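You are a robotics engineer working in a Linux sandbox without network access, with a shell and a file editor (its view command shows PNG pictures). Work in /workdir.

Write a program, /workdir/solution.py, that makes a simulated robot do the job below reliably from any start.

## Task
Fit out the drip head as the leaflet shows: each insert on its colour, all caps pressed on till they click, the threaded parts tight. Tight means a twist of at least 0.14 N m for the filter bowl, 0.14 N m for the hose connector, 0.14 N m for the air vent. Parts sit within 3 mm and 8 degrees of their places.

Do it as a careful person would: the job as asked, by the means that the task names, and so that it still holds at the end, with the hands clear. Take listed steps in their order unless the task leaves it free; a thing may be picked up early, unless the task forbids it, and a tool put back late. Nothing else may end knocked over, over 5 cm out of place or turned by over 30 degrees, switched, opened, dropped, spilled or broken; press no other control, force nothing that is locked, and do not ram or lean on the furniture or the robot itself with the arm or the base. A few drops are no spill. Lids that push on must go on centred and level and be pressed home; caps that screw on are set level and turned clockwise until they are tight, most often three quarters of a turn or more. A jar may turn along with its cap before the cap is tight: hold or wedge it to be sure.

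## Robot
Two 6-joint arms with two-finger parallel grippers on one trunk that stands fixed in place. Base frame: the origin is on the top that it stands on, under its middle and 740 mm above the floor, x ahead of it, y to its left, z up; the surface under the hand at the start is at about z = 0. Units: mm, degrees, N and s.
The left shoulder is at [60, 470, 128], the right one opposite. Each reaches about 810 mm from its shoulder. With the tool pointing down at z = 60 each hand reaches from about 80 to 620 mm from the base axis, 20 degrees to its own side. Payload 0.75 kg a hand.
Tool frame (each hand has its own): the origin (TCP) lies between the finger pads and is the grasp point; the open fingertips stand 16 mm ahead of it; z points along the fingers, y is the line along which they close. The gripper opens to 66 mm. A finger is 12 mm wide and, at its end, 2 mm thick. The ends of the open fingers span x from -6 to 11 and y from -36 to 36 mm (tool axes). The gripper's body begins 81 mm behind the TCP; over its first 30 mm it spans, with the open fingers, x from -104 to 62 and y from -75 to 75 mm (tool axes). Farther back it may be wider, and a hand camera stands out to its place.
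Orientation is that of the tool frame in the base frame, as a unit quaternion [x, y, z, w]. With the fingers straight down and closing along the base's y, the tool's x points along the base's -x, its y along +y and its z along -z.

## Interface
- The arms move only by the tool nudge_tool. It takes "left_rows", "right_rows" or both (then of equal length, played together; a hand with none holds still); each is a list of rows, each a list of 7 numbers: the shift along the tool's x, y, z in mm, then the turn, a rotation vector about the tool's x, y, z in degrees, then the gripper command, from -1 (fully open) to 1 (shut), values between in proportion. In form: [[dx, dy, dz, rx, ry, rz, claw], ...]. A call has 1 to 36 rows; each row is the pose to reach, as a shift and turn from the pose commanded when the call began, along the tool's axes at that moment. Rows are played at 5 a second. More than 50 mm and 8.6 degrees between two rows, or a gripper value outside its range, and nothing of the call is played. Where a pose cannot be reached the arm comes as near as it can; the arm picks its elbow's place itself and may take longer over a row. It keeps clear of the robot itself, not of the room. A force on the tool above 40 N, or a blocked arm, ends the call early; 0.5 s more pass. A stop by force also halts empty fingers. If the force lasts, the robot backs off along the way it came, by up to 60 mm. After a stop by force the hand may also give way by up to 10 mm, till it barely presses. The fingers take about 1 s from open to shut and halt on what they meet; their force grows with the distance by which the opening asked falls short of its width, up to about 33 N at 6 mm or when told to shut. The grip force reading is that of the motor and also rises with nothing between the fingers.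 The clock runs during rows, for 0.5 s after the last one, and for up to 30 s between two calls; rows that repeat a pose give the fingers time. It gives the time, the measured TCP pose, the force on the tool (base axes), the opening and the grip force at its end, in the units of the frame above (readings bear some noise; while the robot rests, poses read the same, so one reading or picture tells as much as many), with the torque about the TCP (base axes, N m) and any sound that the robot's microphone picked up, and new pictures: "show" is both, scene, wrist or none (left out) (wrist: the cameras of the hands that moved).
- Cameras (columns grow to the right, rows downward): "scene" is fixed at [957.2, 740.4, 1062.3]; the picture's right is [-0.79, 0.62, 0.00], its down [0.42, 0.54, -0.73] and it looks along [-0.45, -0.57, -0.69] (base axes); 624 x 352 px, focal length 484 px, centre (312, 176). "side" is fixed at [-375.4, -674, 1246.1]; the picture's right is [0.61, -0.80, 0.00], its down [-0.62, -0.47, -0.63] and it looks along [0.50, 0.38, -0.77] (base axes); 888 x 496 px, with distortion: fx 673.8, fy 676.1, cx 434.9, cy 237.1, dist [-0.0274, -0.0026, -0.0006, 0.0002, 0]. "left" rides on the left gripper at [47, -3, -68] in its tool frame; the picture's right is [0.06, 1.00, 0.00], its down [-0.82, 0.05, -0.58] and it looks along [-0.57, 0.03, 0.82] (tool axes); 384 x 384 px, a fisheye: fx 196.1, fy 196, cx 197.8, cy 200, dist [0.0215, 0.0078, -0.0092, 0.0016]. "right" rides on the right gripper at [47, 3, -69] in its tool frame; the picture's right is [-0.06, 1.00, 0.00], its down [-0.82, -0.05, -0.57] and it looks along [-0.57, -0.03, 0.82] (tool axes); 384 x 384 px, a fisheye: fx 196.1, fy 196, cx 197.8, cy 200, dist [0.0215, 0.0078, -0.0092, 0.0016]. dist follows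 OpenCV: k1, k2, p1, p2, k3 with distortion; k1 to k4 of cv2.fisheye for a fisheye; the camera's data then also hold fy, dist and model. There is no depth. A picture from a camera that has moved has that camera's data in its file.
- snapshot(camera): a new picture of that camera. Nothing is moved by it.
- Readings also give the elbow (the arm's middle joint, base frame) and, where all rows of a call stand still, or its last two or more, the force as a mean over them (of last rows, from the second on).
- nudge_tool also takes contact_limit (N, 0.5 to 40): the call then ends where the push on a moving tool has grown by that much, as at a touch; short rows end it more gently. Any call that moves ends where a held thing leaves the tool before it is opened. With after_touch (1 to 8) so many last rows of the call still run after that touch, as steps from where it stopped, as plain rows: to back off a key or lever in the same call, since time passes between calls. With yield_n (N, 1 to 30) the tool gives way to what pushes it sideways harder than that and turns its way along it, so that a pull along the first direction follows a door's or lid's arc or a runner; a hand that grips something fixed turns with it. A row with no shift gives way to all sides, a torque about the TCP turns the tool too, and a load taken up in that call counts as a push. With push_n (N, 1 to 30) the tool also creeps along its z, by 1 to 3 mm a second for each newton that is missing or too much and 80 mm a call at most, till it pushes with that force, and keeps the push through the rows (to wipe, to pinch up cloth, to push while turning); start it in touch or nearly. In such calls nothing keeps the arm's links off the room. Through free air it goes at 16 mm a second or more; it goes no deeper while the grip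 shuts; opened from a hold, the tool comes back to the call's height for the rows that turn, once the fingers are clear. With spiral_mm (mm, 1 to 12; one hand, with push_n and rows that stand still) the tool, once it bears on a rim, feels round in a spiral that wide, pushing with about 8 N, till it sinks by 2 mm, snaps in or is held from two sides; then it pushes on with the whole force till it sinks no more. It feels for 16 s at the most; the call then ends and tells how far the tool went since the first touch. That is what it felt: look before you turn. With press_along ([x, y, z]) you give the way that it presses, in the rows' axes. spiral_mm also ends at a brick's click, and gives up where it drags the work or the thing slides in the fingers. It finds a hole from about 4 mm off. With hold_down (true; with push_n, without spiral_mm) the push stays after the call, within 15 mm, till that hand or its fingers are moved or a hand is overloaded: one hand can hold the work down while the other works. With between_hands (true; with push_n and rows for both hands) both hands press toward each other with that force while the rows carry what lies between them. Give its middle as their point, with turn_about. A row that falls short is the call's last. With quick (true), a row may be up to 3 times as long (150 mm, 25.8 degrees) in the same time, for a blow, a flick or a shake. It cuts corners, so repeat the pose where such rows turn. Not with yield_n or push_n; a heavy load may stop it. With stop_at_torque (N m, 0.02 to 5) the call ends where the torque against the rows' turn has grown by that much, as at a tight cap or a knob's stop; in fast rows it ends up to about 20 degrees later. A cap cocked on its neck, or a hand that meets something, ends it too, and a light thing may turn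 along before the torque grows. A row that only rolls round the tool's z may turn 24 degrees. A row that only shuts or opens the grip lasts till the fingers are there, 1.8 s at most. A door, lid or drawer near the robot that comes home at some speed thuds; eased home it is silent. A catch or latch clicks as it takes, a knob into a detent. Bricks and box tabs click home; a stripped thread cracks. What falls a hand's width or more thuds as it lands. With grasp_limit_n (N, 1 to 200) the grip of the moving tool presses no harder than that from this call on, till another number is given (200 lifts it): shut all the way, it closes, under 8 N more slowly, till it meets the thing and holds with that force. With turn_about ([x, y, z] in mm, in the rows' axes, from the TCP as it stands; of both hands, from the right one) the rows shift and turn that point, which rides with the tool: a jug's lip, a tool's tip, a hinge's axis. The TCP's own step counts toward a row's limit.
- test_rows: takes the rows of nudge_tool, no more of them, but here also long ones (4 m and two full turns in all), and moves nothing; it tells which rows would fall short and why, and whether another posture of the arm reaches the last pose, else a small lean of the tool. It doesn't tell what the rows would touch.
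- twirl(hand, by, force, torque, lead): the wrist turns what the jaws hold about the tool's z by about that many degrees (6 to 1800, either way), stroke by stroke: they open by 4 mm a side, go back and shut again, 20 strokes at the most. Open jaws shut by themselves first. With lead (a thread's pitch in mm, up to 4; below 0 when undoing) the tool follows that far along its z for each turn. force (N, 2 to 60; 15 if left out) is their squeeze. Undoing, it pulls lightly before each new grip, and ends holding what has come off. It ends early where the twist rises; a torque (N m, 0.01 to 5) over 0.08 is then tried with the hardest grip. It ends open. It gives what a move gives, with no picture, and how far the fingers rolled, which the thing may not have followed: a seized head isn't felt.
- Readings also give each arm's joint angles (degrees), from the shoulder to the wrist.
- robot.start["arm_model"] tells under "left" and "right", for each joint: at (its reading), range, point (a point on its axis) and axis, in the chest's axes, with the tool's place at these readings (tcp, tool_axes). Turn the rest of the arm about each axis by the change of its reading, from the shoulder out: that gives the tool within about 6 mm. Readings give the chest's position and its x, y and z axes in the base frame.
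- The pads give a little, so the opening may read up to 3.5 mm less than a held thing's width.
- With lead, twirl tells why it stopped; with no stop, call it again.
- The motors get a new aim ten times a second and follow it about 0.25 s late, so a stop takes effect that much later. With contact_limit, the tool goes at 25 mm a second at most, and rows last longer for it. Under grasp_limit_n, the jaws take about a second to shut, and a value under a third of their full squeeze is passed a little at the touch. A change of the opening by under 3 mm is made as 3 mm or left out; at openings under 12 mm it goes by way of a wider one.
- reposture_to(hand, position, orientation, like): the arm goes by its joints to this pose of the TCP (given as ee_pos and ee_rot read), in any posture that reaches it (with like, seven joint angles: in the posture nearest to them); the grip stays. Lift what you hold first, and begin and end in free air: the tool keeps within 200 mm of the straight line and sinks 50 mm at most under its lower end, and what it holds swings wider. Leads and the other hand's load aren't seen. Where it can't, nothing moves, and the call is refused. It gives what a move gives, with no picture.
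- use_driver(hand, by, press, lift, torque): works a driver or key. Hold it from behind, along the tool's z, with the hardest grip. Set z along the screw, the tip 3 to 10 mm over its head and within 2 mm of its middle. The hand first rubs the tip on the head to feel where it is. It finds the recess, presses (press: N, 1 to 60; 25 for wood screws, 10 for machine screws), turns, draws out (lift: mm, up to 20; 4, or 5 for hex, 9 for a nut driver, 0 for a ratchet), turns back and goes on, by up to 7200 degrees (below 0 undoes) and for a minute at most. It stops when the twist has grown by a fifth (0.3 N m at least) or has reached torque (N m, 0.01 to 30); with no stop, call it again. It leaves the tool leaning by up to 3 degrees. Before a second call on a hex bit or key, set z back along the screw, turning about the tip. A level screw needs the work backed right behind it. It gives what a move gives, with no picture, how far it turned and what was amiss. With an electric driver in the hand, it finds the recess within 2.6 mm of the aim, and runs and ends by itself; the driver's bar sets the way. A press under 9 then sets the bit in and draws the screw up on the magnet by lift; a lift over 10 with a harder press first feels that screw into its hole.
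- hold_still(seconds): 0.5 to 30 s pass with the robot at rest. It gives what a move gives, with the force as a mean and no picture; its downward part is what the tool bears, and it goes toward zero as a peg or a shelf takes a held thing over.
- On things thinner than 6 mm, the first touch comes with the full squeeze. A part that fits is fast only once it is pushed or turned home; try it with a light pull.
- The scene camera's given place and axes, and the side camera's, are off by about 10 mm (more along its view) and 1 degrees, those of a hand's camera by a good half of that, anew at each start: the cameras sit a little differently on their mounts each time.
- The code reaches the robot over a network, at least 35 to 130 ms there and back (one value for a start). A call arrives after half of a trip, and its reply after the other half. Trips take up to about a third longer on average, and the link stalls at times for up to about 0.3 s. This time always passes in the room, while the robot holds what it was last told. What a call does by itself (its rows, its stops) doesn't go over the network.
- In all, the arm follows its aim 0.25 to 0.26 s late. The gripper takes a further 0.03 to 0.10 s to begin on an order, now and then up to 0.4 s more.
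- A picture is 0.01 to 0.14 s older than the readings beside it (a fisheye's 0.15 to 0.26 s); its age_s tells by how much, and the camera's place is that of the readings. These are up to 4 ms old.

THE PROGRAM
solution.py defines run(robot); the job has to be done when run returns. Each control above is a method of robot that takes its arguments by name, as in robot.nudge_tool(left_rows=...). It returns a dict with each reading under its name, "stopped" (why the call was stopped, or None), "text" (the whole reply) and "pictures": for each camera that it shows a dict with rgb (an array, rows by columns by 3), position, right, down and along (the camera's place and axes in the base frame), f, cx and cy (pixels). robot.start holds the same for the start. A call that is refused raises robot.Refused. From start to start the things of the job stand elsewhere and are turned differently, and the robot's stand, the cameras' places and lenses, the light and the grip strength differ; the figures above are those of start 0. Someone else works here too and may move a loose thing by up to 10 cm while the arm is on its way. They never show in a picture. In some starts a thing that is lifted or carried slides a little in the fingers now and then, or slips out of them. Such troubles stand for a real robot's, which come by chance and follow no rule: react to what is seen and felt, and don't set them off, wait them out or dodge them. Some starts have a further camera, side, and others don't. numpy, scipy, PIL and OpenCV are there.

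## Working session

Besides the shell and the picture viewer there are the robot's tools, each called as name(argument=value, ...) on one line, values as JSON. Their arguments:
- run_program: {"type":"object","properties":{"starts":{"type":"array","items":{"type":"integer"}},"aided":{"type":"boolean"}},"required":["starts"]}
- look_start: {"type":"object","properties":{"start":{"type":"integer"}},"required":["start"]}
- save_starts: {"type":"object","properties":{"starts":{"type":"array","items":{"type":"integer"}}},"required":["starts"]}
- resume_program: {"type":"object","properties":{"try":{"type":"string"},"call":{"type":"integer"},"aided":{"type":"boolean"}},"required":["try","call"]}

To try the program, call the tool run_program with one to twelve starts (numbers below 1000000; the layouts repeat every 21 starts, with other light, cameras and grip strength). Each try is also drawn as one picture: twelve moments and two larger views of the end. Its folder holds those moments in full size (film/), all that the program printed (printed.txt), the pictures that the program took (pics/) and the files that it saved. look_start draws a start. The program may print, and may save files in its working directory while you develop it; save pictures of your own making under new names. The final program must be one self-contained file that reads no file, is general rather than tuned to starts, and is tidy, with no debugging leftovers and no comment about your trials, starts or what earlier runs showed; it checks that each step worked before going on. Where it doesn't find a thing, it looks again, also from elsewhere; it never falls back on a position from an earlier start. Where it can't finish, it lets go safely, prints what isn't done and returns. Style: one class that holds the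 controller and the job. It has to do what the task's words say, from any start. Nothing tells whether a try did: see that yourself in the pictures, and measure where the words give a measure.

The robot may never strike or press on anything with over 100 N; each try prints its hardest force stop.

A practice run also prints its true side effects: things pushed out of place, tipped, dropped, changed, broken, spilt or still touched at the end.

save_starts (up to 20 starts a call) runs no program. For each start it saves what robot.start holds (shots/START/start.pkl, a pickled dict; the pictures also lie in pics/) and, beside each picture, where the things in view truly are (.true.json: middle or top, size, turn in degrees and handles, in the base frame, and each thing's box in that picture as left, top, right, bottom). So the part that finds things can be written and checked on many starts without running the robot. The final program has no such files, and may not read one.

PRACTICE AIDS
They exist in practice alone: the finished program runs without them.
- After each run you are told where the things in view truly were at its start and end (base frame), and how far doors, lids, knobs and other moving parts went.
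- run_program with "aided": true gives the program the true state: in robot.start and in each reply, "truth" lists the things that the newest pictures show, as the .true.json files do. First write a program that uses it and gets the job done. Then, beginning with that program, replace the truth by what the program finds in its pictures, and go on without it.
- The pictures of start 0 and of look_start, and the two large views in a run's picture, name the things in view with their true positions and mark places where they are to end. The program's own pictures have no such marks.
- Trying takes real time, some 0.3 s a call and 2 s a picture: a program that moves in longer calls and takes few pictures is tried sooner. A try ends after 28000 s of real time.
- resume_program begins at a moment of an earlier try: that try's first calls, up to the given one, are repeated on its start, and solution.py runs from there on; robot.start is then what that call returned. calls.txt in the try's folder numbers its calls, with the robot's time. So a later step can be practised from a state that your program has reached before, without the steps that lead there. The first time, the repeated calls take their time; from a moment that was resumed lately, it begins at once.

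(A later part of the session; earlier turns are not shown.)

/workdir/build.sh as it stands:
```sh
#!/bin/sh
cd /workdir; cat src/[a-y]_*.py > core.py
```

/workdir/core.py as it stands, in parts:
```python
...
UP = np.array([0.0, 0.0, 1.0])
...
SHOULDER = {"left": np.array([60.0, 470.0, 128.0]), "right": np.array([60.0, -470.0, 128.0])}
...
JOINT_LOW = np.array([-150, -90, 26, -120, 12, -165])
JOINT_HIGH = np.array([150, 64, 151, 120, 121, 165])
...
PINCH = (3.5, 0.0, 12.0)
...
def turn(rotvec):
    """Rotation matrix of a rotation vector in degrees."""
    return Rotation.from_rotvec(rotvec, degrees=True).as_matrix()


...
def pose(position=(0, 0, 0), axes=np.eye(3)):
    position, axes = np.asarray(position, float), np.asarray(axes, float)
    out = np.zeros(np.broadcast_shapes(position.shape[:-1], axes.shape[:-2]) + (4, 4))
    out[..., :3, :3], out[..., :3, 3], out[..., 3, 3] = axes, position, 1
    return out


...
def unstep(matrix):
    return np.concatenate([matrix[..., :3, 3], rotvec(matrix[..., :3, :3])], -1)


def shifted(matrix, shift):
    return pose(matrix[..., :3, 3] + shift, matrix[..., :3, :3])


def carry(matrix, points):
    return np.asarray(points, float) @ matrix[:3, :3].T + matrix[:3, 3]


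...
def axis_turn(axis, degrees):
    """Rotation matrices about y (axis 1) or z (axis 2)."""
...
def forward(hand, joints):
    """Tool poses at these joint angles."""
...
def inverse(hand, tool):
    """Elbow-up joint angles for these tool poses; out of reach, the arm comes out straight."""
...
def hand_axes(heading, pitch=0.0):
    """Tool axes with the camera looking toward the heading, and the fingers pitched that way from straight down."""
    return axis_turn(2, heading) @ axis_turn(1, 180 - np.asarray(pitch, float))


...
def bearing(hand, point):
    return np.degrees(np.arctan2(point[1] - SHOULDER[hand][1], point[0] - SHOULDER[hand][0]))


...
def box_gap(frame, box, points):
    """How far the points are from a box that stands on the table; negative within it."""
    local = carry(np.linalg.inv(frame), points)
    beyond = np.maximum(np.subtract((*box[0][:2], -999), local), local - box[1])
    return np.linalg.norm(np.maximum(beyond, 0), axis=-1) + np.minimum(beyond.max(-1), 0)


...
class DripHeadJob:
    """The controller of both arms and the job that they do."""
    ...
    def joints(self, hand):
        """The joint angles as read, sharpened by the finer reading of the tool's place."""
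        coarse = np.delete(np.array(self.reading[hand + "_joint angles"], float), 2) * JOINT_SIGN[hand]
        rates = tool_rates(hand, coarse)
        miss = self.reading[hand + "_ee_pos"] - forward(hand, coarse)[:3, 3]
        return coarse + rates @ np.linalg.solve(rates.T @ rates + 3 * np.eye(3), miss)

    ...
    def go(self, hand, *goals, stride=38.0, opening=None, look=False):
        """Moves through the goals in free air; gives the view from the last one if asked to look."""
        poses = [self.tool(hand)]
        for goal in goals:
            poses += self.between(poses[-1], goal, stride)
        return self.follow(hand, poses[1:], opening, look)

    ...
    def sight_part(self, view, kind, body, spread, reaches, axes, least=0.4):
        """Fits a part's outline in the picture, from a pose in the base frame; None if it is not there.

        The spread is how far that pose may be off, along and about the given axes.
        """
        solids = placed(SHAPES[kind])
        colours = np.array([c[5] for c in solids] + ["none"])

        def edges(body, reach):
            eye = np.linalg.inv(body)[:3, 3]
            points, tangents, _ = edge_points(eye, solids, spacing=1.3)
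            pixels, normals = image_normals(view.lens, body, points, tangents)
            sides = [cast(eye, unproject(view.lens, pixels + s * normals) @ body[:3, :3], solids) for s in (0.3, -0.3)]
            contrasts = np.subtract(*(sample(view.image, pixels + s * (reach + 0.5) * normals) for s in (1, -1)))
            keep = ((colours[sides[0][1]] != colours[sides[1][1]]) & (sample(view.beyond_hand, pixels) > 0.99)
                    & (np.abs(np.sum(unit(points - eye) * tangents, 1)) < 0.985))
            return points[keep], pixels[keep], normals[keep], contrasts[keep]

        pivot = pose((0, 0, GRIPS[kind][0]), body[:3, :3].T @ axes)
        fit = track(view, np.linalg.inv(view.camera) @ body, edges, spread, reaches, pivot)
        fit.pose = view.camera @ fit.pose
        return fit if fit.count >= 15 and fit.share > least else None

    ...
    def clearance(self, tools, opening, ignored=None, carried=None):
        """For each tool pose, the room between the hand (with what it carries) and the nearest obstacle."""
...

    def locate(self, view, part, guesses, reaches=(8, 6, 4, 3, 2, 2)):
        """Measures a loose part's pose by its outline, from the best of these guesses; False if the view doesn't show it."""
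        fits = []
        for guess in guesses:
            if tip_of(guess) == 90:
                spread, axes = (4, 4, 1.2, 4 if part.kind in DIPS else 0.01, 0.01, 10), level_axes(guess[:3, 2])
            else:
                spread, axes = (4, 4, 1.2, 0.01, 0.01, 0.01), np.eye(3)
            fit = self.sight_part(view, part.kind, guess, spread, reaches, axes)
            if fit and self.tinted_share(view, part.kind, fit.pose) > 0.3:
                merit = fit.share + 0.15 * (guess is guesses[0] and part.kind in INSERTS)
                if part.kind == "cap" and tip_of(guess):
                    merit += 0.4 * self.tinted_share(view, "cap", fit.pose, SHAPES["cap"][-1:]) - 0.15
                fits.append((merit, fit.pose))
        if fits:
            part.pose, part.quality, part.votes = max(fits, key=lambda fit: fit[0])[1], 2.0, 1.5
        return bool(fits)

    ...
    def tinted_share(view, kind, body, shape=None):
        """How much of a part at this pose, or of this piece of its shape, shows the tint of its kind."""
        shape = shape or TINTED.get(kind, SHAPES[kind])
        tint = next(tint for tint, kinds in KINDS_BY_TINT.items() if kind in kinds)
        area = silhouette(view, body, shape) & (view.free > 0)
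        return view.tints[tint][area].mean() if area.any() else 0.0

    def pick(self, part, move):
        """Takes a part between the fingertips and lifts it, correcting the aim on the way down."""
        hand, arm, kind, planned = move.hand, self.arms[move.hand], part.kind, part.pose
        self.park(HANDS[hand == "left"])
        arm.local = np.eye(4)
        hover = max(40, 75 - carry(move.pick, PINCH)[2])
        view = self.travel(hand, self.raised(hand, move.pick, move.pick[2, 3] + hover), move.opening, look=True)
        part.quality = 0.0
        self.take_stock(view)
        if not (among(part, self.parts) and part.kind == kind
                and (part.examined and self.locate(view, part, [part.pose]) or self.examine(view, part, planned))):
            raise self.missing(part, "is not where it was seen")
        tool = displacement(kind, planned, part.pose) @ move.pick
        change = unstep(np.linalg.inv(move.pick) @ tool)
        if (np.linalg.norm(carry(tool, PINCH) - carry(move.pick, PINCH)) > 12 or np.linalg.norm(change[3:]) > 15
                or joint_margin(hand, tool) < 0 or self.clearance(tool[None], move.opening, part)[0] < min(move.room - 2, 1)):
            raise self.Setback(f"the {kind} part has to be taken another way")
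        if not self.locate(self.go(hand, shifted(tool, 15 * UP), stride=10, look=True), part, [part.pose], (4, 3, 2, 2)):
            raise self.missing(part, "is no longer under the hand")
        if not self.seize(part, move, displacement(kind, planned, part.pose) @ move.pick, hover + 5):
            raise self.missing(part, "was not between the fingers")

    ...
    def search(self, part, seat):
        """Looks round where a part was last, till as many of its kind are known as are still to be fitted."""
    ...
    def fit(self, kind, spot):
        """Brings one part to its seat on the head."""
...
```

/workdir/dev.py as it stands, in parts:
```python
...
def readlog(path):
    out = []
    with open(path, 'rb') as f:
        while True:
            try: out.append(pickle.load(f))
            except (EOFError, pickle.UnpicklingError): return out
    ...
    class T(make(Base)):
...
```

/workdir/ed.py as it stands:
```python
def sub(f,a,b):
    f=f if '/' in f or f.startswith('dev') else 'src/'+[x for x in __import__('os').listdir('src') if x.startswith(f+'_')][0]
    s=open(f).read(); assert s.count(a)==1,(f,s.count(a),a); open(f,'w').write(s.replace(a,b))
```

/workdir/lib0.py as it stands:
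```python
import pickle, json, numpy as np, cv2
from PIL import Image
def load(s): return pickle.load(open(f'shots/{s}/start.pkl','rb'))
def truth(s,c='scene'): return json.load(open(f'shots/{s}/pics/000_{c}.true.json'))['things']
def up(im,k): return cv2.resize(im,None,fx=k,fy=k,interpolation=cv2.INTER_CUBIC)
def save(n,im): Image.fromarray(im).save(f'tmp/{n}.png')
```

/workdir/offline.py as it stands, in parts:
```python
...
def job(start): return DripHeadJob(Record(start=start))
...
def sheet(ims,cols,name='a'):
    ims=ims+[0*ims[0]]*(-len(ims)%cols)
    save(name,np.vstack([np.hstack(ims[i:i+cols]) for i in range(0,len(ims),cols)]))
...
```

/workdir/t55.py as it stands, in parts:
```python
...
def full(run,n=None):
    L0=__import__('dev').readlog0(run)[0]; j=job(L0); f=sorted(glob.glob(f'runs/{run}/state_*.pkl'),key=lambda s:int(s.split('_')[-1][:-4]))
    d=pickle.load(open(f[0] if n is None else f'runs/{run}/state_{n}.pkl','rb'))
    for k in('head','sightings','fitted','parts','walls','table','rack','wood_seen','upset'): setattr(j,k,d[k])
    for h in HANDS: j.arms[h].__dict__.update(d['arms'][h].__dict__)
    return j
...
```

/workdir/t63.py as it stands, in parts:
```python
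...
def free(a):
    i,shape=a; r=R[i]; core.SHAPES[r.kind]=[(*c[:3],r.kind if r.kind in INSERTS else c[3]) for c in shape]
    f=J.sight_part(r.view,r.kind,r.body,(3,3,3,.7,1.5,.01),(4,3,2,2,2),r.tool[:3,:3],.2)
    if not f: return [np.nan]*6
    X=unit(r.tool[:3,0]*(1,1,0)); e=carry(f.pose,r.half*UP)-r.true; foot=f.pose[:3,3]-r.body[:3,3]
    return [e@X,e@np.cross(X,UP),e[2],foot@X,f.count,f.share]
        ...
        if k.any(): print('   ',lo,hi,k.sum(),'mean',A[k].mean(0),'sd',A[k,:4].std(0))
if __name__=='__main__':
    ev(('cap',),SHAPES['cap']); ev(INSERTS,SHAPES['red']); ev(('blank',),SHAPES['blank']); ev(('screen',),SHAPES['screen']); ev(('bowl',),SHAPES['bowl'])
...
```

View /workdir/tmp/a.png

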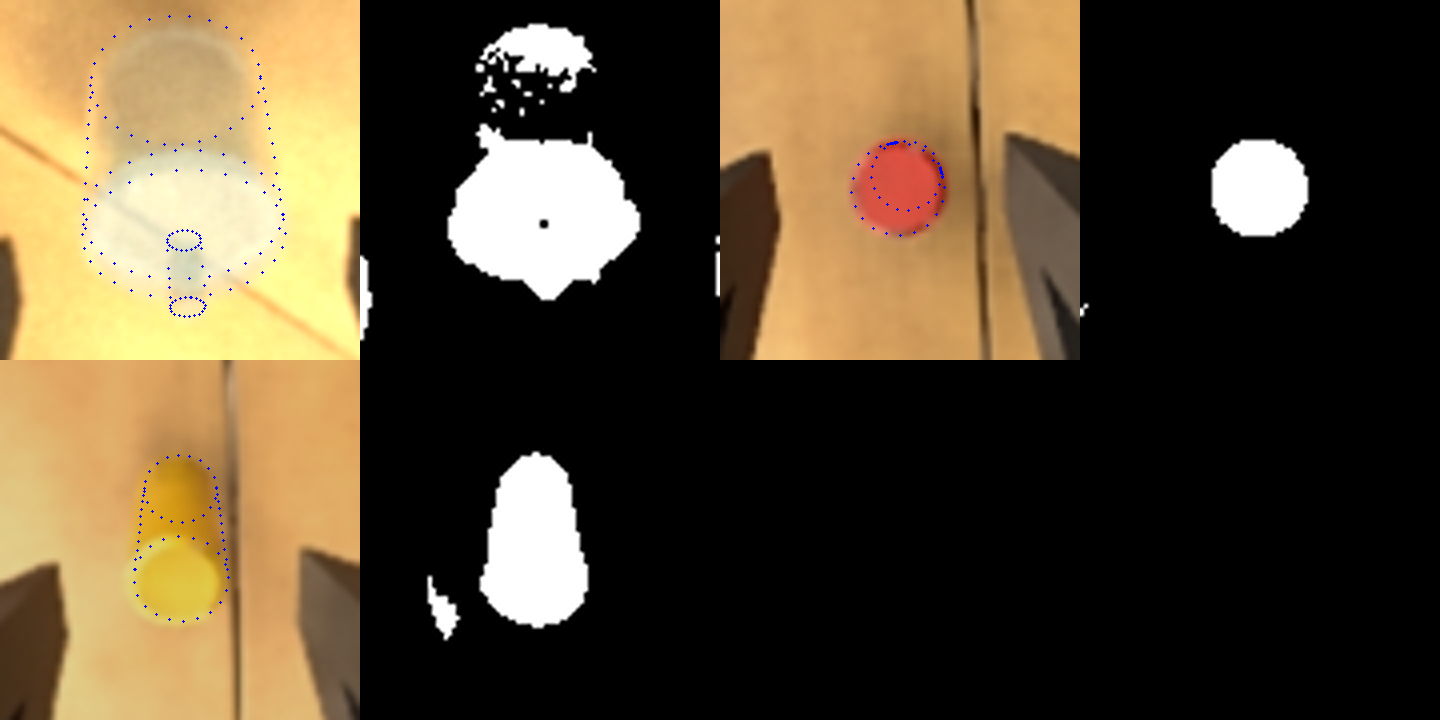

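```bash
cd /workdir && python3 - <<'E'
from ed import sub
sub('g',"def locate(self, view, part, guesses, reaches=(8, 6, 4, 3, 2, 2)):","def locate(self, view, part, guesses, reaches=(8, 6, 4, 3, 2, 2), least=0.4):")
sub('g',"""spread, reaches, axes)
            if fit and self.tinted_share(view, part.kind, fit.pose) > 0.3:""","""spread, reaches, axes, least)
            if fit and self.tinted_share(view, part.kind, fit.pose) > (0.3 if fit.share > 0.4 else 0.75):""")
sub('g',"""        if not self.locate(self.go(hand, shifted(tool, 15 * UP), stride=10, look=True), part, [part.pose], (4, 3, 2, 2)):""",
"""        view = self.go(hand, shifted(tool, 15 * UP), stride=10, look=True)
        if not self.locate(view, part, [part.pose], (4, 3, 2, 2), 0.2):""")
sub('e',"fit.count >= 15 and","fit.count >= 12 and")
E
./build.sh; grep -l test_rows *.py runs/*/calls.txt 2>/dev/null | head; python3 - <<'E'
from offline import *
L=readlog('runs/019_start228/log.pkl'); j=job(L[0][2])
for l in L[1:]:
    n=l[4]['n']
    if 183<=n<=231:
        j.reading=l[2]; q=j.joints('right'); T=forward('right',q); k=[x for x in l[2] if 'reach' in x]
        print(n,q.round(),(T[:3,3]-(60,-470,0)).round(),'x',T[:3,0],'z',T[:3,2],l[2][k[0]][-40:] if k else '')
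E
```

```text
runs/003_start0/calls.txt
183 [ -8. -20. 140.  -1.  84.   0.] [128. -22.  98.] x [-0.9   0.14  0.41] z [-0.41  0.04 -0.91]  body; short by 14.0 mm and 0.0 degrees)
184 [ -8. -20. 140.  -1.  84.   1.] [128. -22.  98.] x [-0.9   0.14  0.41] z [-0.41  0.04 -0.91]  body; short by 16.0 mm and 1.0 degrees)
185 [ -9. -24. 136.  -1.  93.   0.] [123. -22. 130.] x [-0.89  0.14  0.43] z [-0.42  0.05 -0.9 ] 
186 [ -8. -20. 140.  -1.  86.   1.] [123. -20. 101.] x [-0.89  0.14  0.44] z [-0.43  0.05 -0.9 ] s body; short by 6.0 mm and 0.0 degrees)
187 [ -8. -20. 140.  -1.  86.   0.] [123. -20. 101.] x [-0.89  0.14  0.44] z [-0.43  0.05 -0.9 ]  body; short by 17.0 mm and 1.0 degrees)
188 [ -8. -23. 136.  -1.  94.   0.] [120. -20. 133.] x [-0.88  0.14  0.45] z [-0.45  0.05 -0.89] 
189 [ -8. -20. 140.  -1.  86.   0.] [123. -20. 101.] x [-0.89  0.13  0.44] z [-0.44  0.05 -0.9 ] s body; short by 5.0 mm and 0.0 degrees)
190 [ -8. -20. 140.  -1.  86.   0.] [123. -20. 100.] x [-0.89  0.13  0.44] z [-0.44  0.05 -0.9 ]  body; short by 17.0 mm and 1.0 degrees)
191 [ -8. -23. 136.  -1.  94.   1.] [120. -18. 133.] x [-0.88  0.14  0.46] z [-0.45  0.05 -0.89] 
192 [  1. -18. 143.  -5.  80.  -9.] [127. -16.  80.] x [-0.89 -0.18  0.43] z [-0.42 -0.1  -0.9 ] 
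193 [  1. -18. 143.  -5.  80.  -9.] [127. -16.  80.] x [-0.89 -0.18  0.43] z [-0.42 -0.1  -0.9 ]  body; short by 12.0 mm and 1.0 degrees)
194 [  1. -22. 139.  -5.  89.  -9.] [123. -17. 114.] x [-0.88 -0.17  0.44] z [-0.43 -0.1  -0.9 ] 
195 [  1. -20. 141.  -6.  85.  -9.] [124. -18. 100.] x [-0.88 -0.17  0.44] z [-0.43 -0.1  -0.9 ] s body; short by 5.0 mm and 0.0 degrees)
196 [  1. -20. 141.  -6.  85.  -9.] [124. -18.  99.] x [-0.88 -0.17  0.44] z [-0.43 -0.1  -0.9 ]  body; short by 16.0 mm and 1.0 degrees)
197 [  0. -24. 136.  -6.  94.  -9.] [122. -19. 133.] x [-0.88 -0.16  0.46] z [-0.44 -0.1  -0.89] 
198 [  0. -20. 141.  -6.  85.  -9.] [126. -19.  98.] x [-0.88 -0.17  0.44] z [-0.43 -0.1  -0.9 ]  body; short by 18.0 mm and 1.0 degrees)
199 [  0. -20. 141.  -6.  85.  -9.] [125. -19.  98.] x [-0.88 -0.17  0.44] z [-0.43 -0.1  -0.9 ]  body; short by 16.0 mm and 1.0 degrees)
200 [  0. -23. 136.  -6.  93.  -9.] [123. -19. 132.] x [-0.88 -0.15  0.46] z [-0.44 -0.1  -0.89] 
201 [  0. -18. 142.  -5.  81.  -9.] [128. -17.  81.] x [-0.89 -0.17  0.43] z [-0.42 -0.09 -0.9 ] 
202 [  0. -17. 143.  -5.  79.  -9.] [127. -17.  75.] x [-0.89 -0.17  0.43] z [-0.42 -0.09 -0.9 ] s body; short by 4.0 mm and 0.0 degrees)
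203 [  0. -17. 143.  -5.  78.  -9.] [127. -18.  73.] x [-0.89 -0.18  0.43] z [-0.42 -0.1  -0.9 ] s body; short by 7.0 mm and 1.0 degrees)
204 [  0. -21. 140.  -6.  87.  -9.] [124. -18. 106.] x [-0.88 -0.17  0.45] z [-0.44 -0.1  -0.89] 
205 [ -8. -20. 140.  -1.  85.   1.] [127. -21.  98.] x [-0.9   0.15  0.42] z [-0.42  0.04 -0.91]  body; short by 17.0 mm and 0.0 degrees)
206 [ -8. -20. 140.  -1.  85.   1.] [128. -21.  98.] x [-0.9   0.15  0.42] z [-0.42  0.04 -0.91]  body; short by 17.0 mm and 1.0 degrees)
207 [ -8. -23. 136.  -1.  93.   1.] [124. -20. 130.] x [-0.88  0.15  0.44] z [-0.44  0.04 -0.9 ] 
208 [ -8. -20. 140.  -1.  86.   1.] [123. -19. 101.] x [-0.89  0.14  0.44] z [-0.44  0.05 -0.9 ] s body; short by 5.0 mm and 0.0 degrees)
209 [ -8. -20. 140.  -1.  86.   1.] [123. -19. 100.] x [-0.89  0.14  0.44] z [-0.44  0.05 -0.9 ]  body; short by 17.0 mm and 1.0 degrees)
210 [ -8. -22. 136.  -1.  94.   0.] [123. -20. 133.] x [-0.88  0.13  0.46] z [-0.46  0.05 -0.89] 
211 [  0. -18. 143.  -5.  80. -10.] [128. -18.  81.] x [-0.89 -0.18  0.42] z [-0.41 -0.09 -0.91] 
212 [  0. -18. 143.  -5.  79. -10.] [127. -18.  76.] x [-0.89 -0.18  0.42] z [-0.41 -0.09 -0.91] s body; short by 7.0 mm and 0.0 degrees)
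213 [  0. -22. 139.  -5.  88.  -9.] [123. -18. 110.] x [-0.88 -0.17  0.45] z [-0.44 -0.1  -0.89] 
214 [ -7. -20. 140.  -1.  85.   1.] [127. -19.  98.] x [-0.9   0.14  0.42] z [-0.42  0.04 -0.91]  body; short by 18.0 mm and 0.0 degrees)
215 [ -7. -20. 140.  -1.  85.   2.] [127. -19.  98.] x [-0.9   0.14  0.42] z [-0.42  0.04 -0.91]  body; short by 16.0 mm and 1.0 degrees)
216 [ -8. -23. 136.  -1.  93.   1.] [123. -20. 131.] x [-0.89  0.14  0.44] z [-0.44  0.05 -0.9 ] 
217 [ -8. -20. 140.  -1.  86.   1.] [124. -21. 100.] x [-0.89  0.14  0.44] z [-0.44  0.05 -0.9 ] s body; short by 4.0 mm and 0.0 degrees)
218 [ -8. -20. 140.  -1.  86.   1.] [124. -21.  99.] x [-0.89  0.14  0.44] z [-0.44  0.05 -0.9 ]  body; short by 16.0 mm and 1.0 degrees)
219 [ -8. -23. 136.  -1.  94.   1.] [119. -20. 133.] x [-0.88  0.14  0.46] z [-0.45  0.05 -0.89] 
220 [ -8. -20. 140.  -1.  87.   1.] [121. -19. 102.] x [-0.88  0.13  0.45] z [-0.44  0.05 -0.89] s body; short by 7.0 mm and 0.0 degrees)
221 [ -8. -20. 140.  -1.  87.   1.] [121. -19. 102.] x [-0.88  0.13  0.45] z [-0.44  0.05 -0.89]  body; short by 18.0 mm and 1.0 degrees)
222 [ -8. -23. 136.  -1.  95.   1.] [119. -18. 135.] x [-0.88  0.13  0.46] z [-0.46  0.05 -0.89] 
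223 [  1. -18. 143.  -5.  80.  -8.] [128. -16.  80.] x [-0.89 -0.17  0.42] z [-0.41 -0.1  -0.91] 
224 [  1. -17. 144.  -5.  78.  -8.] [126. -16.  71.] x [-0.88 -0.18  0.43] z [-0.42 -0.1  -0.9 ] s body; short by 3.0 mm and 0.0 degrees)
225 [  1. -16. 144.  -5.  77.  -8.] [126. -17.  68.] x [-0.89 -0.18  0.43] z [-0.42 -0.1  -0.9 ] s body; short by 5.0 mm and 1.0 degrees)
226 [  1. -16. 144.  -5.  77.  -8.] [126. -17.  68.] x [-0.89 -0.18  0.43] z [-0.42 -0.1  -0.9 ] s body; short by 8.0 mm and 0.0 degrees)
227 [  0. -22. 139.  -5.  87. -10.] [127. -18. 111.] x [-0.89 -0.18  0.42] z [-0.41 -0.1  -0.91] 
228 [ -8. -19. 142.  -1.  81.   0.] [128. -21.  87.] x [-0.9   0.14  0.41] z [-0.4   0.05 -0.91] 
229 [ -8. -12. 145.  -1.  71.   0.] [130. -21.  46.] x [-0.9   0.13  0.41] z [-0.41  0.05 -0.91] 
230 [ -8. -10. 146.  -1.  67.   1.] [131. -20.  33.] x [-0.9   0.13  0.41] z [-0.41  0.04 -0.91] 
231 [ -8. -10. 147.  -1.  67.   1.] [130. -20.  32.] x [-0.9   0.13  0.41] z [-0.41  0.04 -0.91] 
```

```bash
cd /workdir && grep -n test_rows runs/003_start0/calls.txt | head -3 | cut -c1-300; ls runs/003_start0; head -c 1500 runs/003_start0/printed.txt
```

```text
100:100 106.5 s test_rows
calls.txt
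film
film.png
log.pkl
pics
printed.txt
solution.py
/workdir/runs/003_start0 ['.link', 'solution.py', 'printed.txt', 'pics'] True 3.13.15 (main, Aug  5 2026, 12:25:43) [GCC 15.3.0] 2
['Refused', 'start']
 left pos [328.8   0.1 203.7] err [-1.2  0.1  3.7] [-0.46 -0.23 -0.23] F [-3.5, 3.6, 1.2] q [60.2, 51.0, 0.0, 12.7, 0.1, 115.8, 60.0] w 66.0 t 1.4
clock: 1.4
left_ee_pos: [328.8, 0.1, 203.7]
left_ee_rot: [0.002, 1.0, -0.004, 0.002]
left_force: [-3.5, 3.6, 1.2]
left_mean force: [-4.95, 7.9, -1.46]
left_moment: [-0.42, -0.15, -0.03]
left_gripper_width: 66.0
left_grasp_force: 0.0
left_joint angles: [60.2, 51.0, 0.0, 12.7, 0.1, 115.8, 60.0]
left_elbow: [194.0, 235.1, 270.0]
right_ee_pos: [415.1, -321.8, 239.1]
right_ee_rot: [0.001, 1.0, -0.003, -0.005]
right_force: [-1.5, 0.2, -1.1]
right_mean force: [-1.85, -0.67, -1.03]
right_moment: [-0.07, -0.02, 0.01]
right_gripper_width: 66.0
right_grasp_force: 0.0
right_joint angles: [22.7, 5.5, 0.0, 81.1, -0.1, 94.2, 22.7]
right_elbow: [141.1, -436.3, 421.0]
left joints allow a turn about the tool's z of: [230.0, -110.0]
chest position: [-0.1, -0.0, 128.0]
chest axes: [[1.0, 0.0, 0.0], [0.0, 1.0, 0.0], [0.0, 0.0, 1.0]]
 left pos [339.6 -27.2 139. ] err [-0.4  2.8  9. ] [-0.69 -0.34 -0.23] F [-0.3, 0.3, 4.7] q [60.6, 56.8, 0.0, 14.4, 0.0, 107.9, 60.4] w 66.0 t 3.0
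 left pos [338.3 -24.9  79. ] err [ -1.7   5.1 -21. ] [ 2.18  1.26 -0.23] F [5.9, -10.5, -4.6] q [60.6, 53.9, 0.0, 31.9, 0.0, 96.8, 60.4] w 66.0 t 4.1
 left pos [348.   89.2  98.5] err [ -2.   -0.8 -11.5] [1.15 0.8  0.11] F [13.6,
```

```bash
cd /workdir && python3 - <<'E'
import pickle
L=pickle.load(open('runs/003_start0/log.pkl','rb'))
for l in L:
    if l[0]=='test_rows': print(str(l[1])[:300]); print({k:str(v)[:700] for k,v in l[2].items()})
E
```

```text
(no output)
```

```bash
cd /workdir && grep -n -B2 -A6 "test_rows" runs/003_start0/solution.py | head -40; tail -c 1500 runs/003_start0/printed.txt
```

```text
60-        print('real',time.time()-t); t=time.time()
61-        r=x.call('snapshot',camera='right'); print(r.keys(), r['text'])
62:        r=x.call('test_rows',right_rows=[[0,0,-100,0,0,0,0],[500,0,-100,0,0,0,0],[-900,0,-100,0,0,0,0]]); print(r.keys(), r['text'])
63-    finally:
64-        x.save()
56.4, 31.7, 0.0, 59.8, -0.4, 89.2, 56.3] w 66.0 t 101.0
step 2 -1 right pos [340.9 -49.9 142.2] err [ 0.9  0.1 -5.8] [-0.92  0.    0.  ] F [9.9, 14.8, 6.2] q [56.4, 31.7, 0.0, 60.2, -0.4, 88.9, 56.3] w 66.0 t 101.7
step 2 -1 right pos [341.  -49.8 142. ] err [ 1.   0.2 -5. ] [-0.8  0.   0. ] F [6.7, 10.4, 4.7] q [56.4, 31.7, 0.0, 60.3, -0.4, 88.8, 56.3] w 66.0 t 102.5
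step 2 -1 right pos [341.1 -49.8 140. ] err [ 1.1  0.2 -6. ] [-0.8  0.   0. ] F [9.8, 16.3, 5.9] q [56.4, 31.7, 0.0, 60.6, -0.4, 88.4, 56.3] w 66.0 t 103.3
step 2 1 right pos [341.  -49.8 139.9] err [ 1.   0.2 -7.1] [-0.8  0.   0. ] F [6.3, 9.2, 2.7] q [56.4, 31.7, 0.0, 60.7, -0.4, 88.4, 56.3] w 66.0 t 104.0
step 2 1 right pos [340.6 -50.3 140. ] err [ 0.6 -0.3 -8. ] [-1.03  0.11  0.  ] F [-4.3, -8.2, -5.7] q [56.4, 31.7, 0.0, 60.7, -0.4, 88.5, 56.3] w 66.0 t 104.8
step 2 1 right pos [340.6 -50.2 140.1] err [ 0.6 -0.2 -8.9] [-0.92  0.11  0.  ] F [0.9, 0.9, -2.1] q [56.4, 31.7, 0.0, 60.7, -0.4, 88.5, 56.3] w 66.0 t 105.6
step 2 1 right pos [340.4 -50.6 140.4] err [ 0.4 -0.6 -9.6] [-1.03  0.23  0.  ] F [-3.5, -4.5, -5.4] q [56.4, 31.7, 0.0, 60.6, -0.4, 88.7, 56.3] w 66.0 t 106.3
real 58.35489845275879
dict_keys(['stopped', 'text', 'taken', 'truth', 'pictures']) taken
dict_keys(['stopped', 'text', 'right hand would fall short', 'truth', 'pictures']) right hand would fall short: row 2, 3 (row 2: the arm would meet the robot's body; short by 142.0 mm and 0.0 degrees; no clear posture reaches the last pose from here)
```

```bash
cd /workdir && cp solution.py tmp/solution_019.py && { cat core.py; cat <<'E'

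import pickle,time
def run(robot):
    j=DripHeadJob(robot); h='right'; rng=np.random.default_rng(0); out=[]; t0=time.time()
    j.go('left',pose((300,440,240),hand_axes(0)))
    j.go(h,pose((250,-300,260),hand_axes(40)))
    arm=j.arms[h]
    while len(out)<1100 and time.time()-t0<900:
        base=len(out)%3<2
        if base: P=SHOULDER[h]*(1,1,0)+rng.uniform(105,200)*axis_turn(2,rng.uniform(-30,110))[:,0]
        else: P=rng.uniform(60,170)*axis_turn(2,rng.uniform(-120,40))[:,0]
        axes=hand_axes(bearing(h,P)+rng.uniform(-160,160)*rng.choice((.4,1)),rng.choice((-48,-36,-24,-24,-12,-12,0,0,0,12,24,36,48,60)))
        T=shifted(pose(P-axes@PINCH,axes),np.linspace(215,5,36)[:,None]*UP); q=inverse(h,T)
        if not (np.all(q[-8:]>JOINT_LOW) and np.all(q[-8:]<JOINT_HIGH+(0,0,15,0,0,0))): continue
        ok=np.all((q>JOINT_LOW)&(q<JOINT_HIGH+(0,0,15,0,0,0)),1); T=T[np.flatnonzero(~ok).max()+1 if (~ok).any() else 0:]
        if j.clearance(T[-4:-3],43)[0]<-25: continue
        rows=[[*r.tolist(),-.3] for r in unstep(np.linalg.inv(arm.command)@T).round(3)]
        try: r=robot.test_rows(right_rows=rows)['text']
        except robot.Refused as e: r='REFUSED '+str(e)
        out.append((base,T,r))
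        if len(out)%50==0: pickle.dump(out,open('keepout.pkl','wb'))
    pickle.dump(out,open('keepout.pkl','wb')); print(len(out),time.time()-t0)
E
} > solution.py; python3 -c "import solution"
```

```text
(no output)
```

run_program(starts=[228], aided=true)

```text
start 228: the program ran to its end; ended at 94 s after 1102 calls; force stops 0; side effects: none; picture: runs/020_start228/film.png
truly, at the start (base frame, mm): red flow insert middle [590.0, -170.0, 17.0], turned 160.0 degrees; blue flow insert middle [456.0, -461.0, 17.0], turned -73.0 degrees; yellow flow insert middle [65.0, -262.0, 17.0], turned -135.0 degrees; yellow flow insert middle [393.0, -371.0, 17.0], turned -95.0 degrees; red flow insert middle [379.0, -314.0, 17.0], turned -52.0 degrees; blue flow insert middle [463.0, -244.0, 17.0], turned -64.0 degrees; filter screen middle [215.0, 23.0, 28.0], turned 152.0 degrees; clear outlet cap middle [314.0, -518.0, 21.0], turned -89.0 degrees; clear outlet cap middle [427.0, -333.0, 21.0], turned -86.0 degrees; blanking cap middle [487.0, -316.0, 8.0], turned 162.0 degrees; clear outlet cap middle [379.0, -415.0, 21.0], turned 154.0 degrees; clear outlet cap middle [182.0, -487.0, 21.0], turned -73.0 degrees; clear outlet cap middle [112.0, -56.0, 21.0], turned 30.0 degrees; clear outlet cap middle [379.0, -200.0, 21.0], turned 86.0 degrees; blanking cap middle [168.0, -387.0, 8.0], turned -84.0 degrees; filter bowl middle [209.0, 306.0, 33.0], turned -162.0 degrees
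truly, at the end (base frame, mm): red flow insert middle [590.0, -170.0, 17.0], turned 160.0 degrees; blue flow insert middle [456.0, -461.0, 17.0], turned -73.0 degrees; yellow flow insert middle [65.0, -262.0, 17.0], turned -135.0 degrees; yellow flow insert middle [393.0, -371.0, 17.0], turned -95.0 degrees; red flow insert middle [379.0, -314.0, 17.0], turned -52.0 degrees; blue flow insert middle [463.0, -244.0, 17.0], turned -64.0 degrees; filter screen middle [215.0, 23.0, 28.0], turned 152.0 degrees; clear outlet cap middle [314.0, -518.0, 21.0], turned -89.0 degrees; clear outlet cap middle [427.0, -333.0, 21.0], turned -86.0 degrees; blanking cap middle [487.0, -316.0, 8.0], turned 162.0 degrees; clear outlet cap middle [379.0, -415.0, 21.0], turned 154.0 degrees; clear outlet cap middle [182.0, -487.0, 21.0], turned -73.0 degrees; clear outlet cap middle [112.0, -56.0, 21.0], turned 30.0 degrees; clear outlet cap middle [379.0, -200.0, 21.0], turned 86.0 degrees; blanking cap middle [168.0, -387.0, 8.0], turned -84.0 degrees; filter bowl middle [209.0, 306.0, 33.0], turned -162.0 degrees
1100 381.46893668174744
```

```bash
cd /workdir && cp tmp/solution_019.py solution.py && cat > t66.py <<'E'
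from offline import *
import re,collections
D=pickle.load(open('runs/020_start228/keepout.pkl','rb'))
if __name__=='__main__':
    C=collections.Counter((b,re.sub(r'[\d.]+(, [\d.]+)*','N',t)[:200]) for b,T,t in D)
    for k,v in C.most_common(25): print(v,k)
    for b,T,t in D[:12]: print(len(T),t[:260])
E
python3 t66.py
```

```text
320 (True, 'every row is in reach')
222 (False, 'every row is in reach')
177 (True, "right hand would fall short: row N (row N: the arm would meet the robot's body; short by N mm and N degrees; no clear posture reaches the last pose from here)")
89 (True, "right hand would fall short: row N (row N: the arm would meet the robot's body; short by N mm and N degrees; no clear posture reaches the last pose from here; it does with the tool turned by [-N] degr")
75 (True, "right hand would fall short: row N (row N: the arm would meet the robot's body; short by N mm and N degrees; no clear posture reaches the last pose from here; it does with the tool turned by [-N, -N] ")
45 (False, "right hand would fall short: row N (row N: the arm would meet the robot's body; short by N mm and N degrees; no clear posture reaches the last pose from here)")
28 (False, "right hand would fall short: row N (row N: the arm would meet the robot's body; short by N mm and N degrees; no clear posture reaches the last pose from here; it does with the tool turned by [N, -N] d")
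21 (False, "right hand would fall short: row N (row N: the arm would meet the robot's body; short by N mm and N degrees; no clear posture reaches the last pose from here; it does with the tool turned by [-N] degr")
19 (True, "right hand would fall short: row N (row N: the arm would meet the robot's body; short by N mm and N degrees; no clear posture reaches the last pose from here; it does with the tool turned by [-N, -N, ")
17 (True, "right hand would fall short: row N (row N: the arm would meet the robot's body; short by N mm and N degrees; no clear posture reaches the last pose from here; it does with the tool turned by [N] degre")
15 (True, "right hand would fall short: row N (row N: the arm would meet the robot's body; short by N mm and N degrees; another posture of the arm reaches the last pose)")
12 (False, "right hand would fall short: row N (row N: the arm would meet the robot's body; short by N mm and N degrees; no clear posture reaches the last pose from here; it does with the tool turned by [N] degre")
12 (False, 'right hand would fall short: row N (row N: joint N at its end (N is at the shoulder); short by N mm and N degrees; another posture of the arm reaches the last pose)')
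9 (False, "right hand would fall short: row N (row N: the arm would meet the robot's body; short by N mm and N degrees; no clear posture reaches the last pose from here; it does with the tool turned by [-N, -N] ")
9 (False, "right hand would fall short: row N (row N: the arm would meet the robot's body; short by N mm and N degrees; another posture of the arm reaches the last pose)")
7 (True, "right hand would fall short: row N (row N: the arm would meet the robot's body; short by N mm and N degrees; no clear posture reaches the last pose from here; it does with the tool turned by [N, -N] d")
6 (True, 'right hand would fall short: row N (row N: joint N at its end (N is at the shoulder); short by N mm and N degrees; no clear posture reaches the last pose from here; it does with the tool turned by [-N')
6 (True, 'right hand would fall short: row N (row N: joint N at its end (N is at the shoulder); short by N mm and N degrees; another posture of the arm reaches the last pose)')
3 (False, 'right hand would fall short: row N (row N: joint N at its end (N is at the shoulder); short by N mm and N degrees; no clear posture reaches the last pose from here)')
3 (False, "right hand would fall short: row N (row N: the arm would meet the robot's body; short by N mm and N degrees; no clear posture reaches the last pose from here; it does with the tool turned by [N, -N, -")
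2 (True, 'right hand would fall short: row N (row N: joint N at its end (N is at the shoulder); short by N mm and N degrees; no clear posture reaches the last pose from here; it does with the tool turned by [N]')
2 (False, 'right hand would fall short: row N (row N: joint N at its end (N is at the shoulder); short by N mm and N degrees; no clear posture reaches the last pose from here; it does with the tool turned by [N,')
1 (True, 'right hand would fall short: row N (row N: joint N at its end (N is at the shoulder); short by N mm and N degrees; no clear posture reaches the last pose from here)')
36 every row is in reach
36 right hand would fall short: row 30, 31, 32, 33, 34, 35, 36 (row 30: the arm would meet the robot's body; short by 5.0 mm and 0.0 degrees; no clear posture reaches the last pose from here; it does with the tool turned by [-11.0, -10.0, 0.0] degrees about the b
36 every row is in reach
36 every row is in reach
36 every row is in reach
36 right hand would fall short: row 23, 24, 25, 26, 27, 28, 29, 30, 31, 32, 33, 34, 35, 36 (row 23: the arm would meet the robot's body; short by 5.0 mm and 0.0 degrees; no clear posture reaches the last pose from here)
36 right hand would fall short: row 1, 2, 3, 4, 5, 6, 7, 8, 9, 10, 11, 12, 13, 14, 15, 16, 17, 18, 19, 20, 21, 22, 23, 24, 25, 26, 27, 28, 29, 30, 31, 32, 33, 34, 35, 36 (row 1: joint 6 at its end (1 is at the shoulder); short by 45.0 mm and 34.0 degrees; no clea
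36 every row is in reach
36 every row is in reach
36 right hand would fall short: row 22, 23, 24, 25, 26, 27, 28, 29, 30, 31, 32, 33, 34, 35, 36 (row 22: the arm would meet the robot's body; short by 8.0 mm and 0.0 degrees; no clear posture reaches the last pose from here)
36 every row is in reach
36 every row is in reach
```

```bash
cd /workdir && cat > t67.py <<'E'
from t66 import *
J=job(readlog('runs/019_start228/log.pkl')[0][2])
S=[]
for b,T,t in D:
    if 'joint' in t.split(';')[0]: continue
    m=re.search(r'\(row (\d+):',t); k=int(m[1])-1 if m else len(T)
    if k==0: continue
    short=float(re.search(r'short by ([\d.]+)',t)[1]) if m else None
    S.append(Record(base=b,free=T[:k],hit=T[k] if m else None,short=short))
if __name__=='__main__':
    ims=[]
    for base in(True,False):
        Q=[s for s in S if s.base==base]; H=np.array([s.hit for s in Q if s.hit is not None]); q=inverse('right',H)
        c=J.clearance(H,43); print(base,len(Q),len(H),'clearance at first hit',np.percentile(c,(0,10,25,50,75,90,100)))
        F=np.array([s.free[-1] for s in Q]); print('  elbow max free',inverse('right',F)[:,2].max(),'clearance at last free',np.percentile(J.clearance(F,43),(0,10,25,50)))
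        c0=SHOULDER['right'][:2] if base else np.zeros(2)
        for name,p in(('tip',(0,0,10)),('cam',(47,0,-70)),('body',(0,0,-90)),('back',(-95,0,-108))):
            im=np.full((330,380,3),255,np.uint8)
            for TT,col in((np.vstack([s.free for s in Q]),(170,220,170)),(H,(255,0,0))):
                P=TT[:,:3]@(*p,1)
                for r,z in zip(np.linalg.norm(P[:,:2]-c0,axis=1),P[:,2]): cv2.circle(im,(int(r*1.5),int(325-z)),1,col,-1)
            for x in range(0,250,50): cv2.line(im,(int(x*1.5),0),(int(x*1.5),330),(200,200,200)); cv2.line(im,(0,325-x),(380,325-x),(200,200,200))
            cv2.putText(im,name,(5,15),0,.5,(0,0,0)); ims.append(im)
    sheet(ims,4)
E
python3 t67.py
```

```text
True 719 399 clearance at first hit [-24.08  -9.18  -0.57  11.97  24.5   35.29  58.54]
  elbow max free 163.05403128607102 clearance at last free [-21.35  -4.07   2.76   5.23]
False 338 116 clearance at first hit [-24.68 -19.96 -13.33  -6.8   -0.35   3.32  12.64]
  elbow max free 147.32749394959006 clearance at last free [-24.68 -11.97  -2.67   3.35]
```

View /workdir/tmp/a.png

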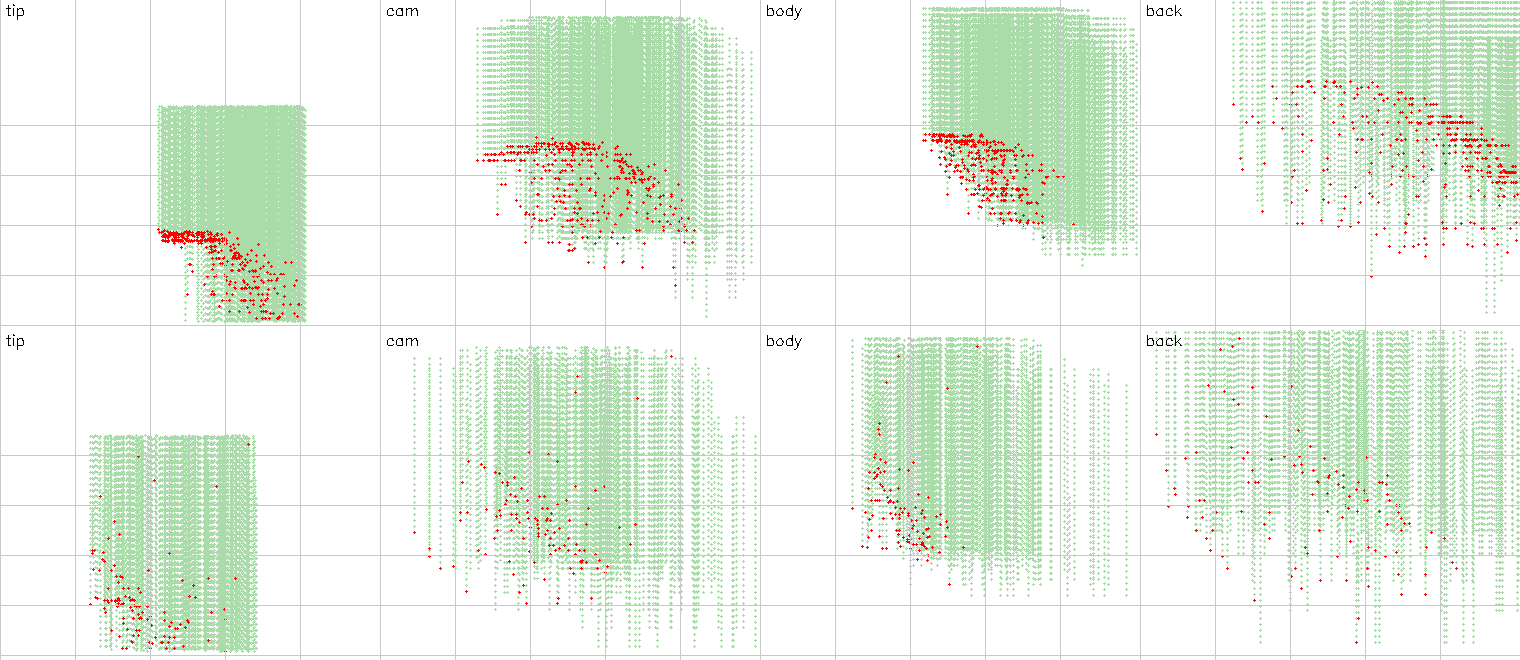

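```bash
cd /workdir && cat > t68.py <<'E'
from t67 import *
ims=[]
for base in(True,False):
    im=np.full((720,720,3),255,np.uint8); c0=np.array((60,-470)) if base else np.zeros(2); f=lambda p:(int(360+1.7*(p[1]-c0[1])),int(300+1.7*(p[0]-c0[0])))
    for x in range(-200,250,50): cv2.line(im,f(c0+(x,-300)),f(c0+(x,300)),(220,)*3); cv2.line(im,f(c0+(-300,x)),f(c0+(300,x)),(220,)*3)
    cv2.circle(im,f(c0),5,(0,0,0))
    for s in S:
        if s.base!=base: continue
        T=s.free[-1] if s.hit is None else s.hit; p=carry(T,PINCH)
        col=(0,170,0) if s.hit is None else (255,0,0) if p[2]>80 else (255,150,0) if p[2]>40 else (0,0,255)
        cv2.circle(im,f(p),3,col,-1); cv2.line(im,f(p),f(p+8*T[:3,0]),col)
    ims.append(im)
sheet(ims,2)
E
python3 t68.py
```

```text
(no output)
```

View /workdir/tmp/a.png

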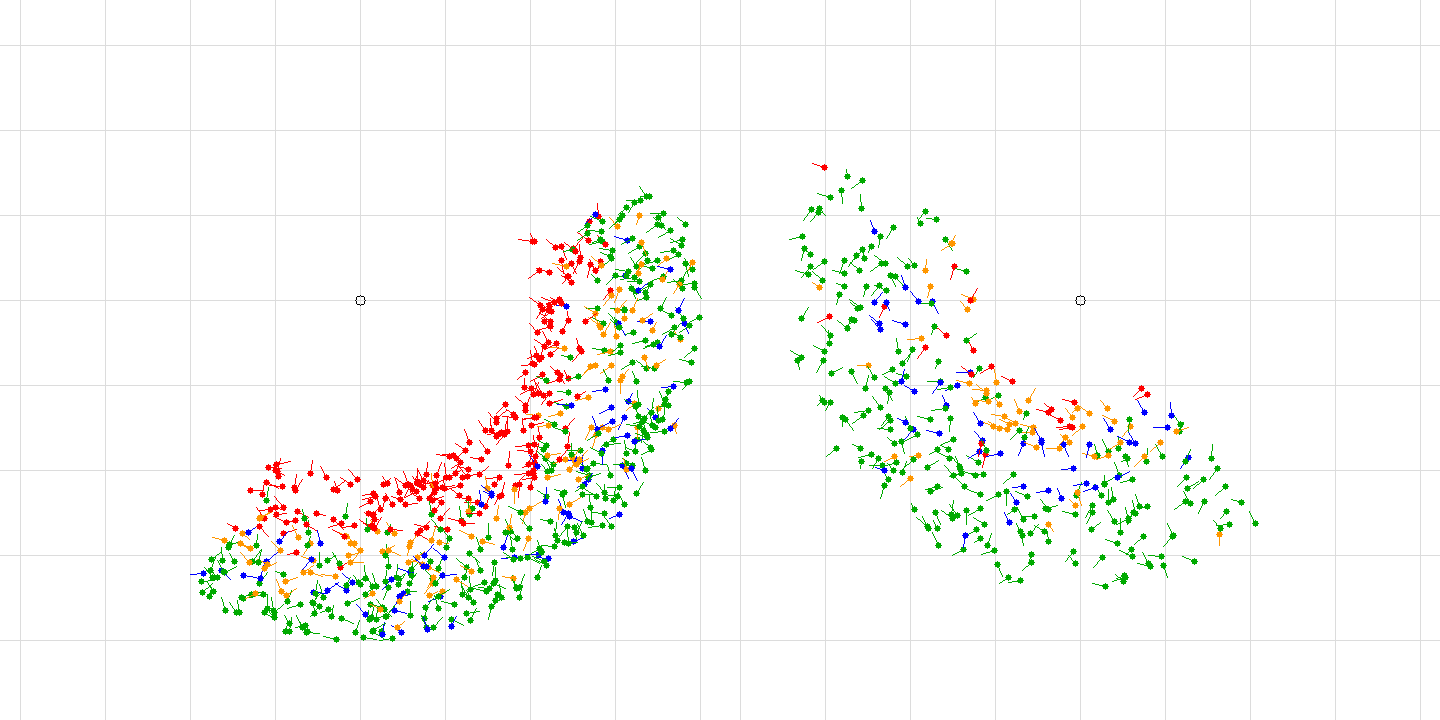

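```bash
cd /workdir && cat > t69.py <<'E'
from t67 import *
g=np.linspace(0,1,7); G=np.stack(np.meshgrid(g,g,g),-1).reshape(-1,3); EDGE=G[((G==0)|(G==1)).sum(1)>=2]
def gap(x,T,full=False):
    lo,hi=np.array((x[0],x[2],-76)),np.array((x[1],x[3],x[4]))
    P=(lo+EDGE*(hi-lo)-(0,0,-30))@turn(x[5:8]).T+(0,21.5,-30); P=np.vstack([P,P*(1,-1,1)])
    W=np.einsum('nij,pj->npi',T[:,:3,:3],P)+T[:,None,:3,3]-(60,-470,0)
    return box_gap(np.eye(4),((-200,-x[9],0),(x[8],x[9],x[10])),W).min(1)
Q=[s for s in S if s.base]; H=np.array([s.hit for s in Q if s.hit is not None]); B=np.array([s.free[-1] for s in Q if s.hit is not None])
F=np.vstack([s.free[-1:-16:-3] for s in Q])
def res(x,x0,w): return np.r_[np.maximum(gap(x,H)+1,0),np.minimum(gap(x,F)-1,0),(x-x0)*w]
if __name__=='__main__':
  for w in(100,.03):
    x0=np.array([-33,27,0,42,17,0,0,0,104,102,75.]); W=np.r_[[.05]*5,[w]*3,[.3]*3]
    r=least_squares(res,x0,args=(x0,W),loss='soft_l1',max_nfev=40); x=r.x
    print(x,r.cost,'\n hit gap',np.percentile(gap(x,H),(0,5,50,90,95,98,100)),'\n free gap',np.percentile(gap(x,F),(0,.5,1,2,5)))
E
time python3 t69.py
```

```text
[-14.95  20.99   6.8   42.63   5.71   0.    -0.    -0.    91.18  83.45  91.27] 2470.4464684168734 
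 hit gap [-17.74 -11.06  -0.22  13.13  18.82  26.12  50.38] 
 free gap [-16.03  -9.21  -7.02  -4.48  -0.58]
[-27.56  20.71  24.33  40.67   6.46  18.02  -7.94 -15.71  93.41  85.52  80.62] 1916.7515181899878 
 hit gap [-16.76 -10.93  -0.74   8.33  13.11  20.03  35.46] 
 free gap [-14.29  -9.12  -7.14  -5.05  -0.4 ]
real	1m47.235s
user	1m40.730s
sys	0m6.467s
```

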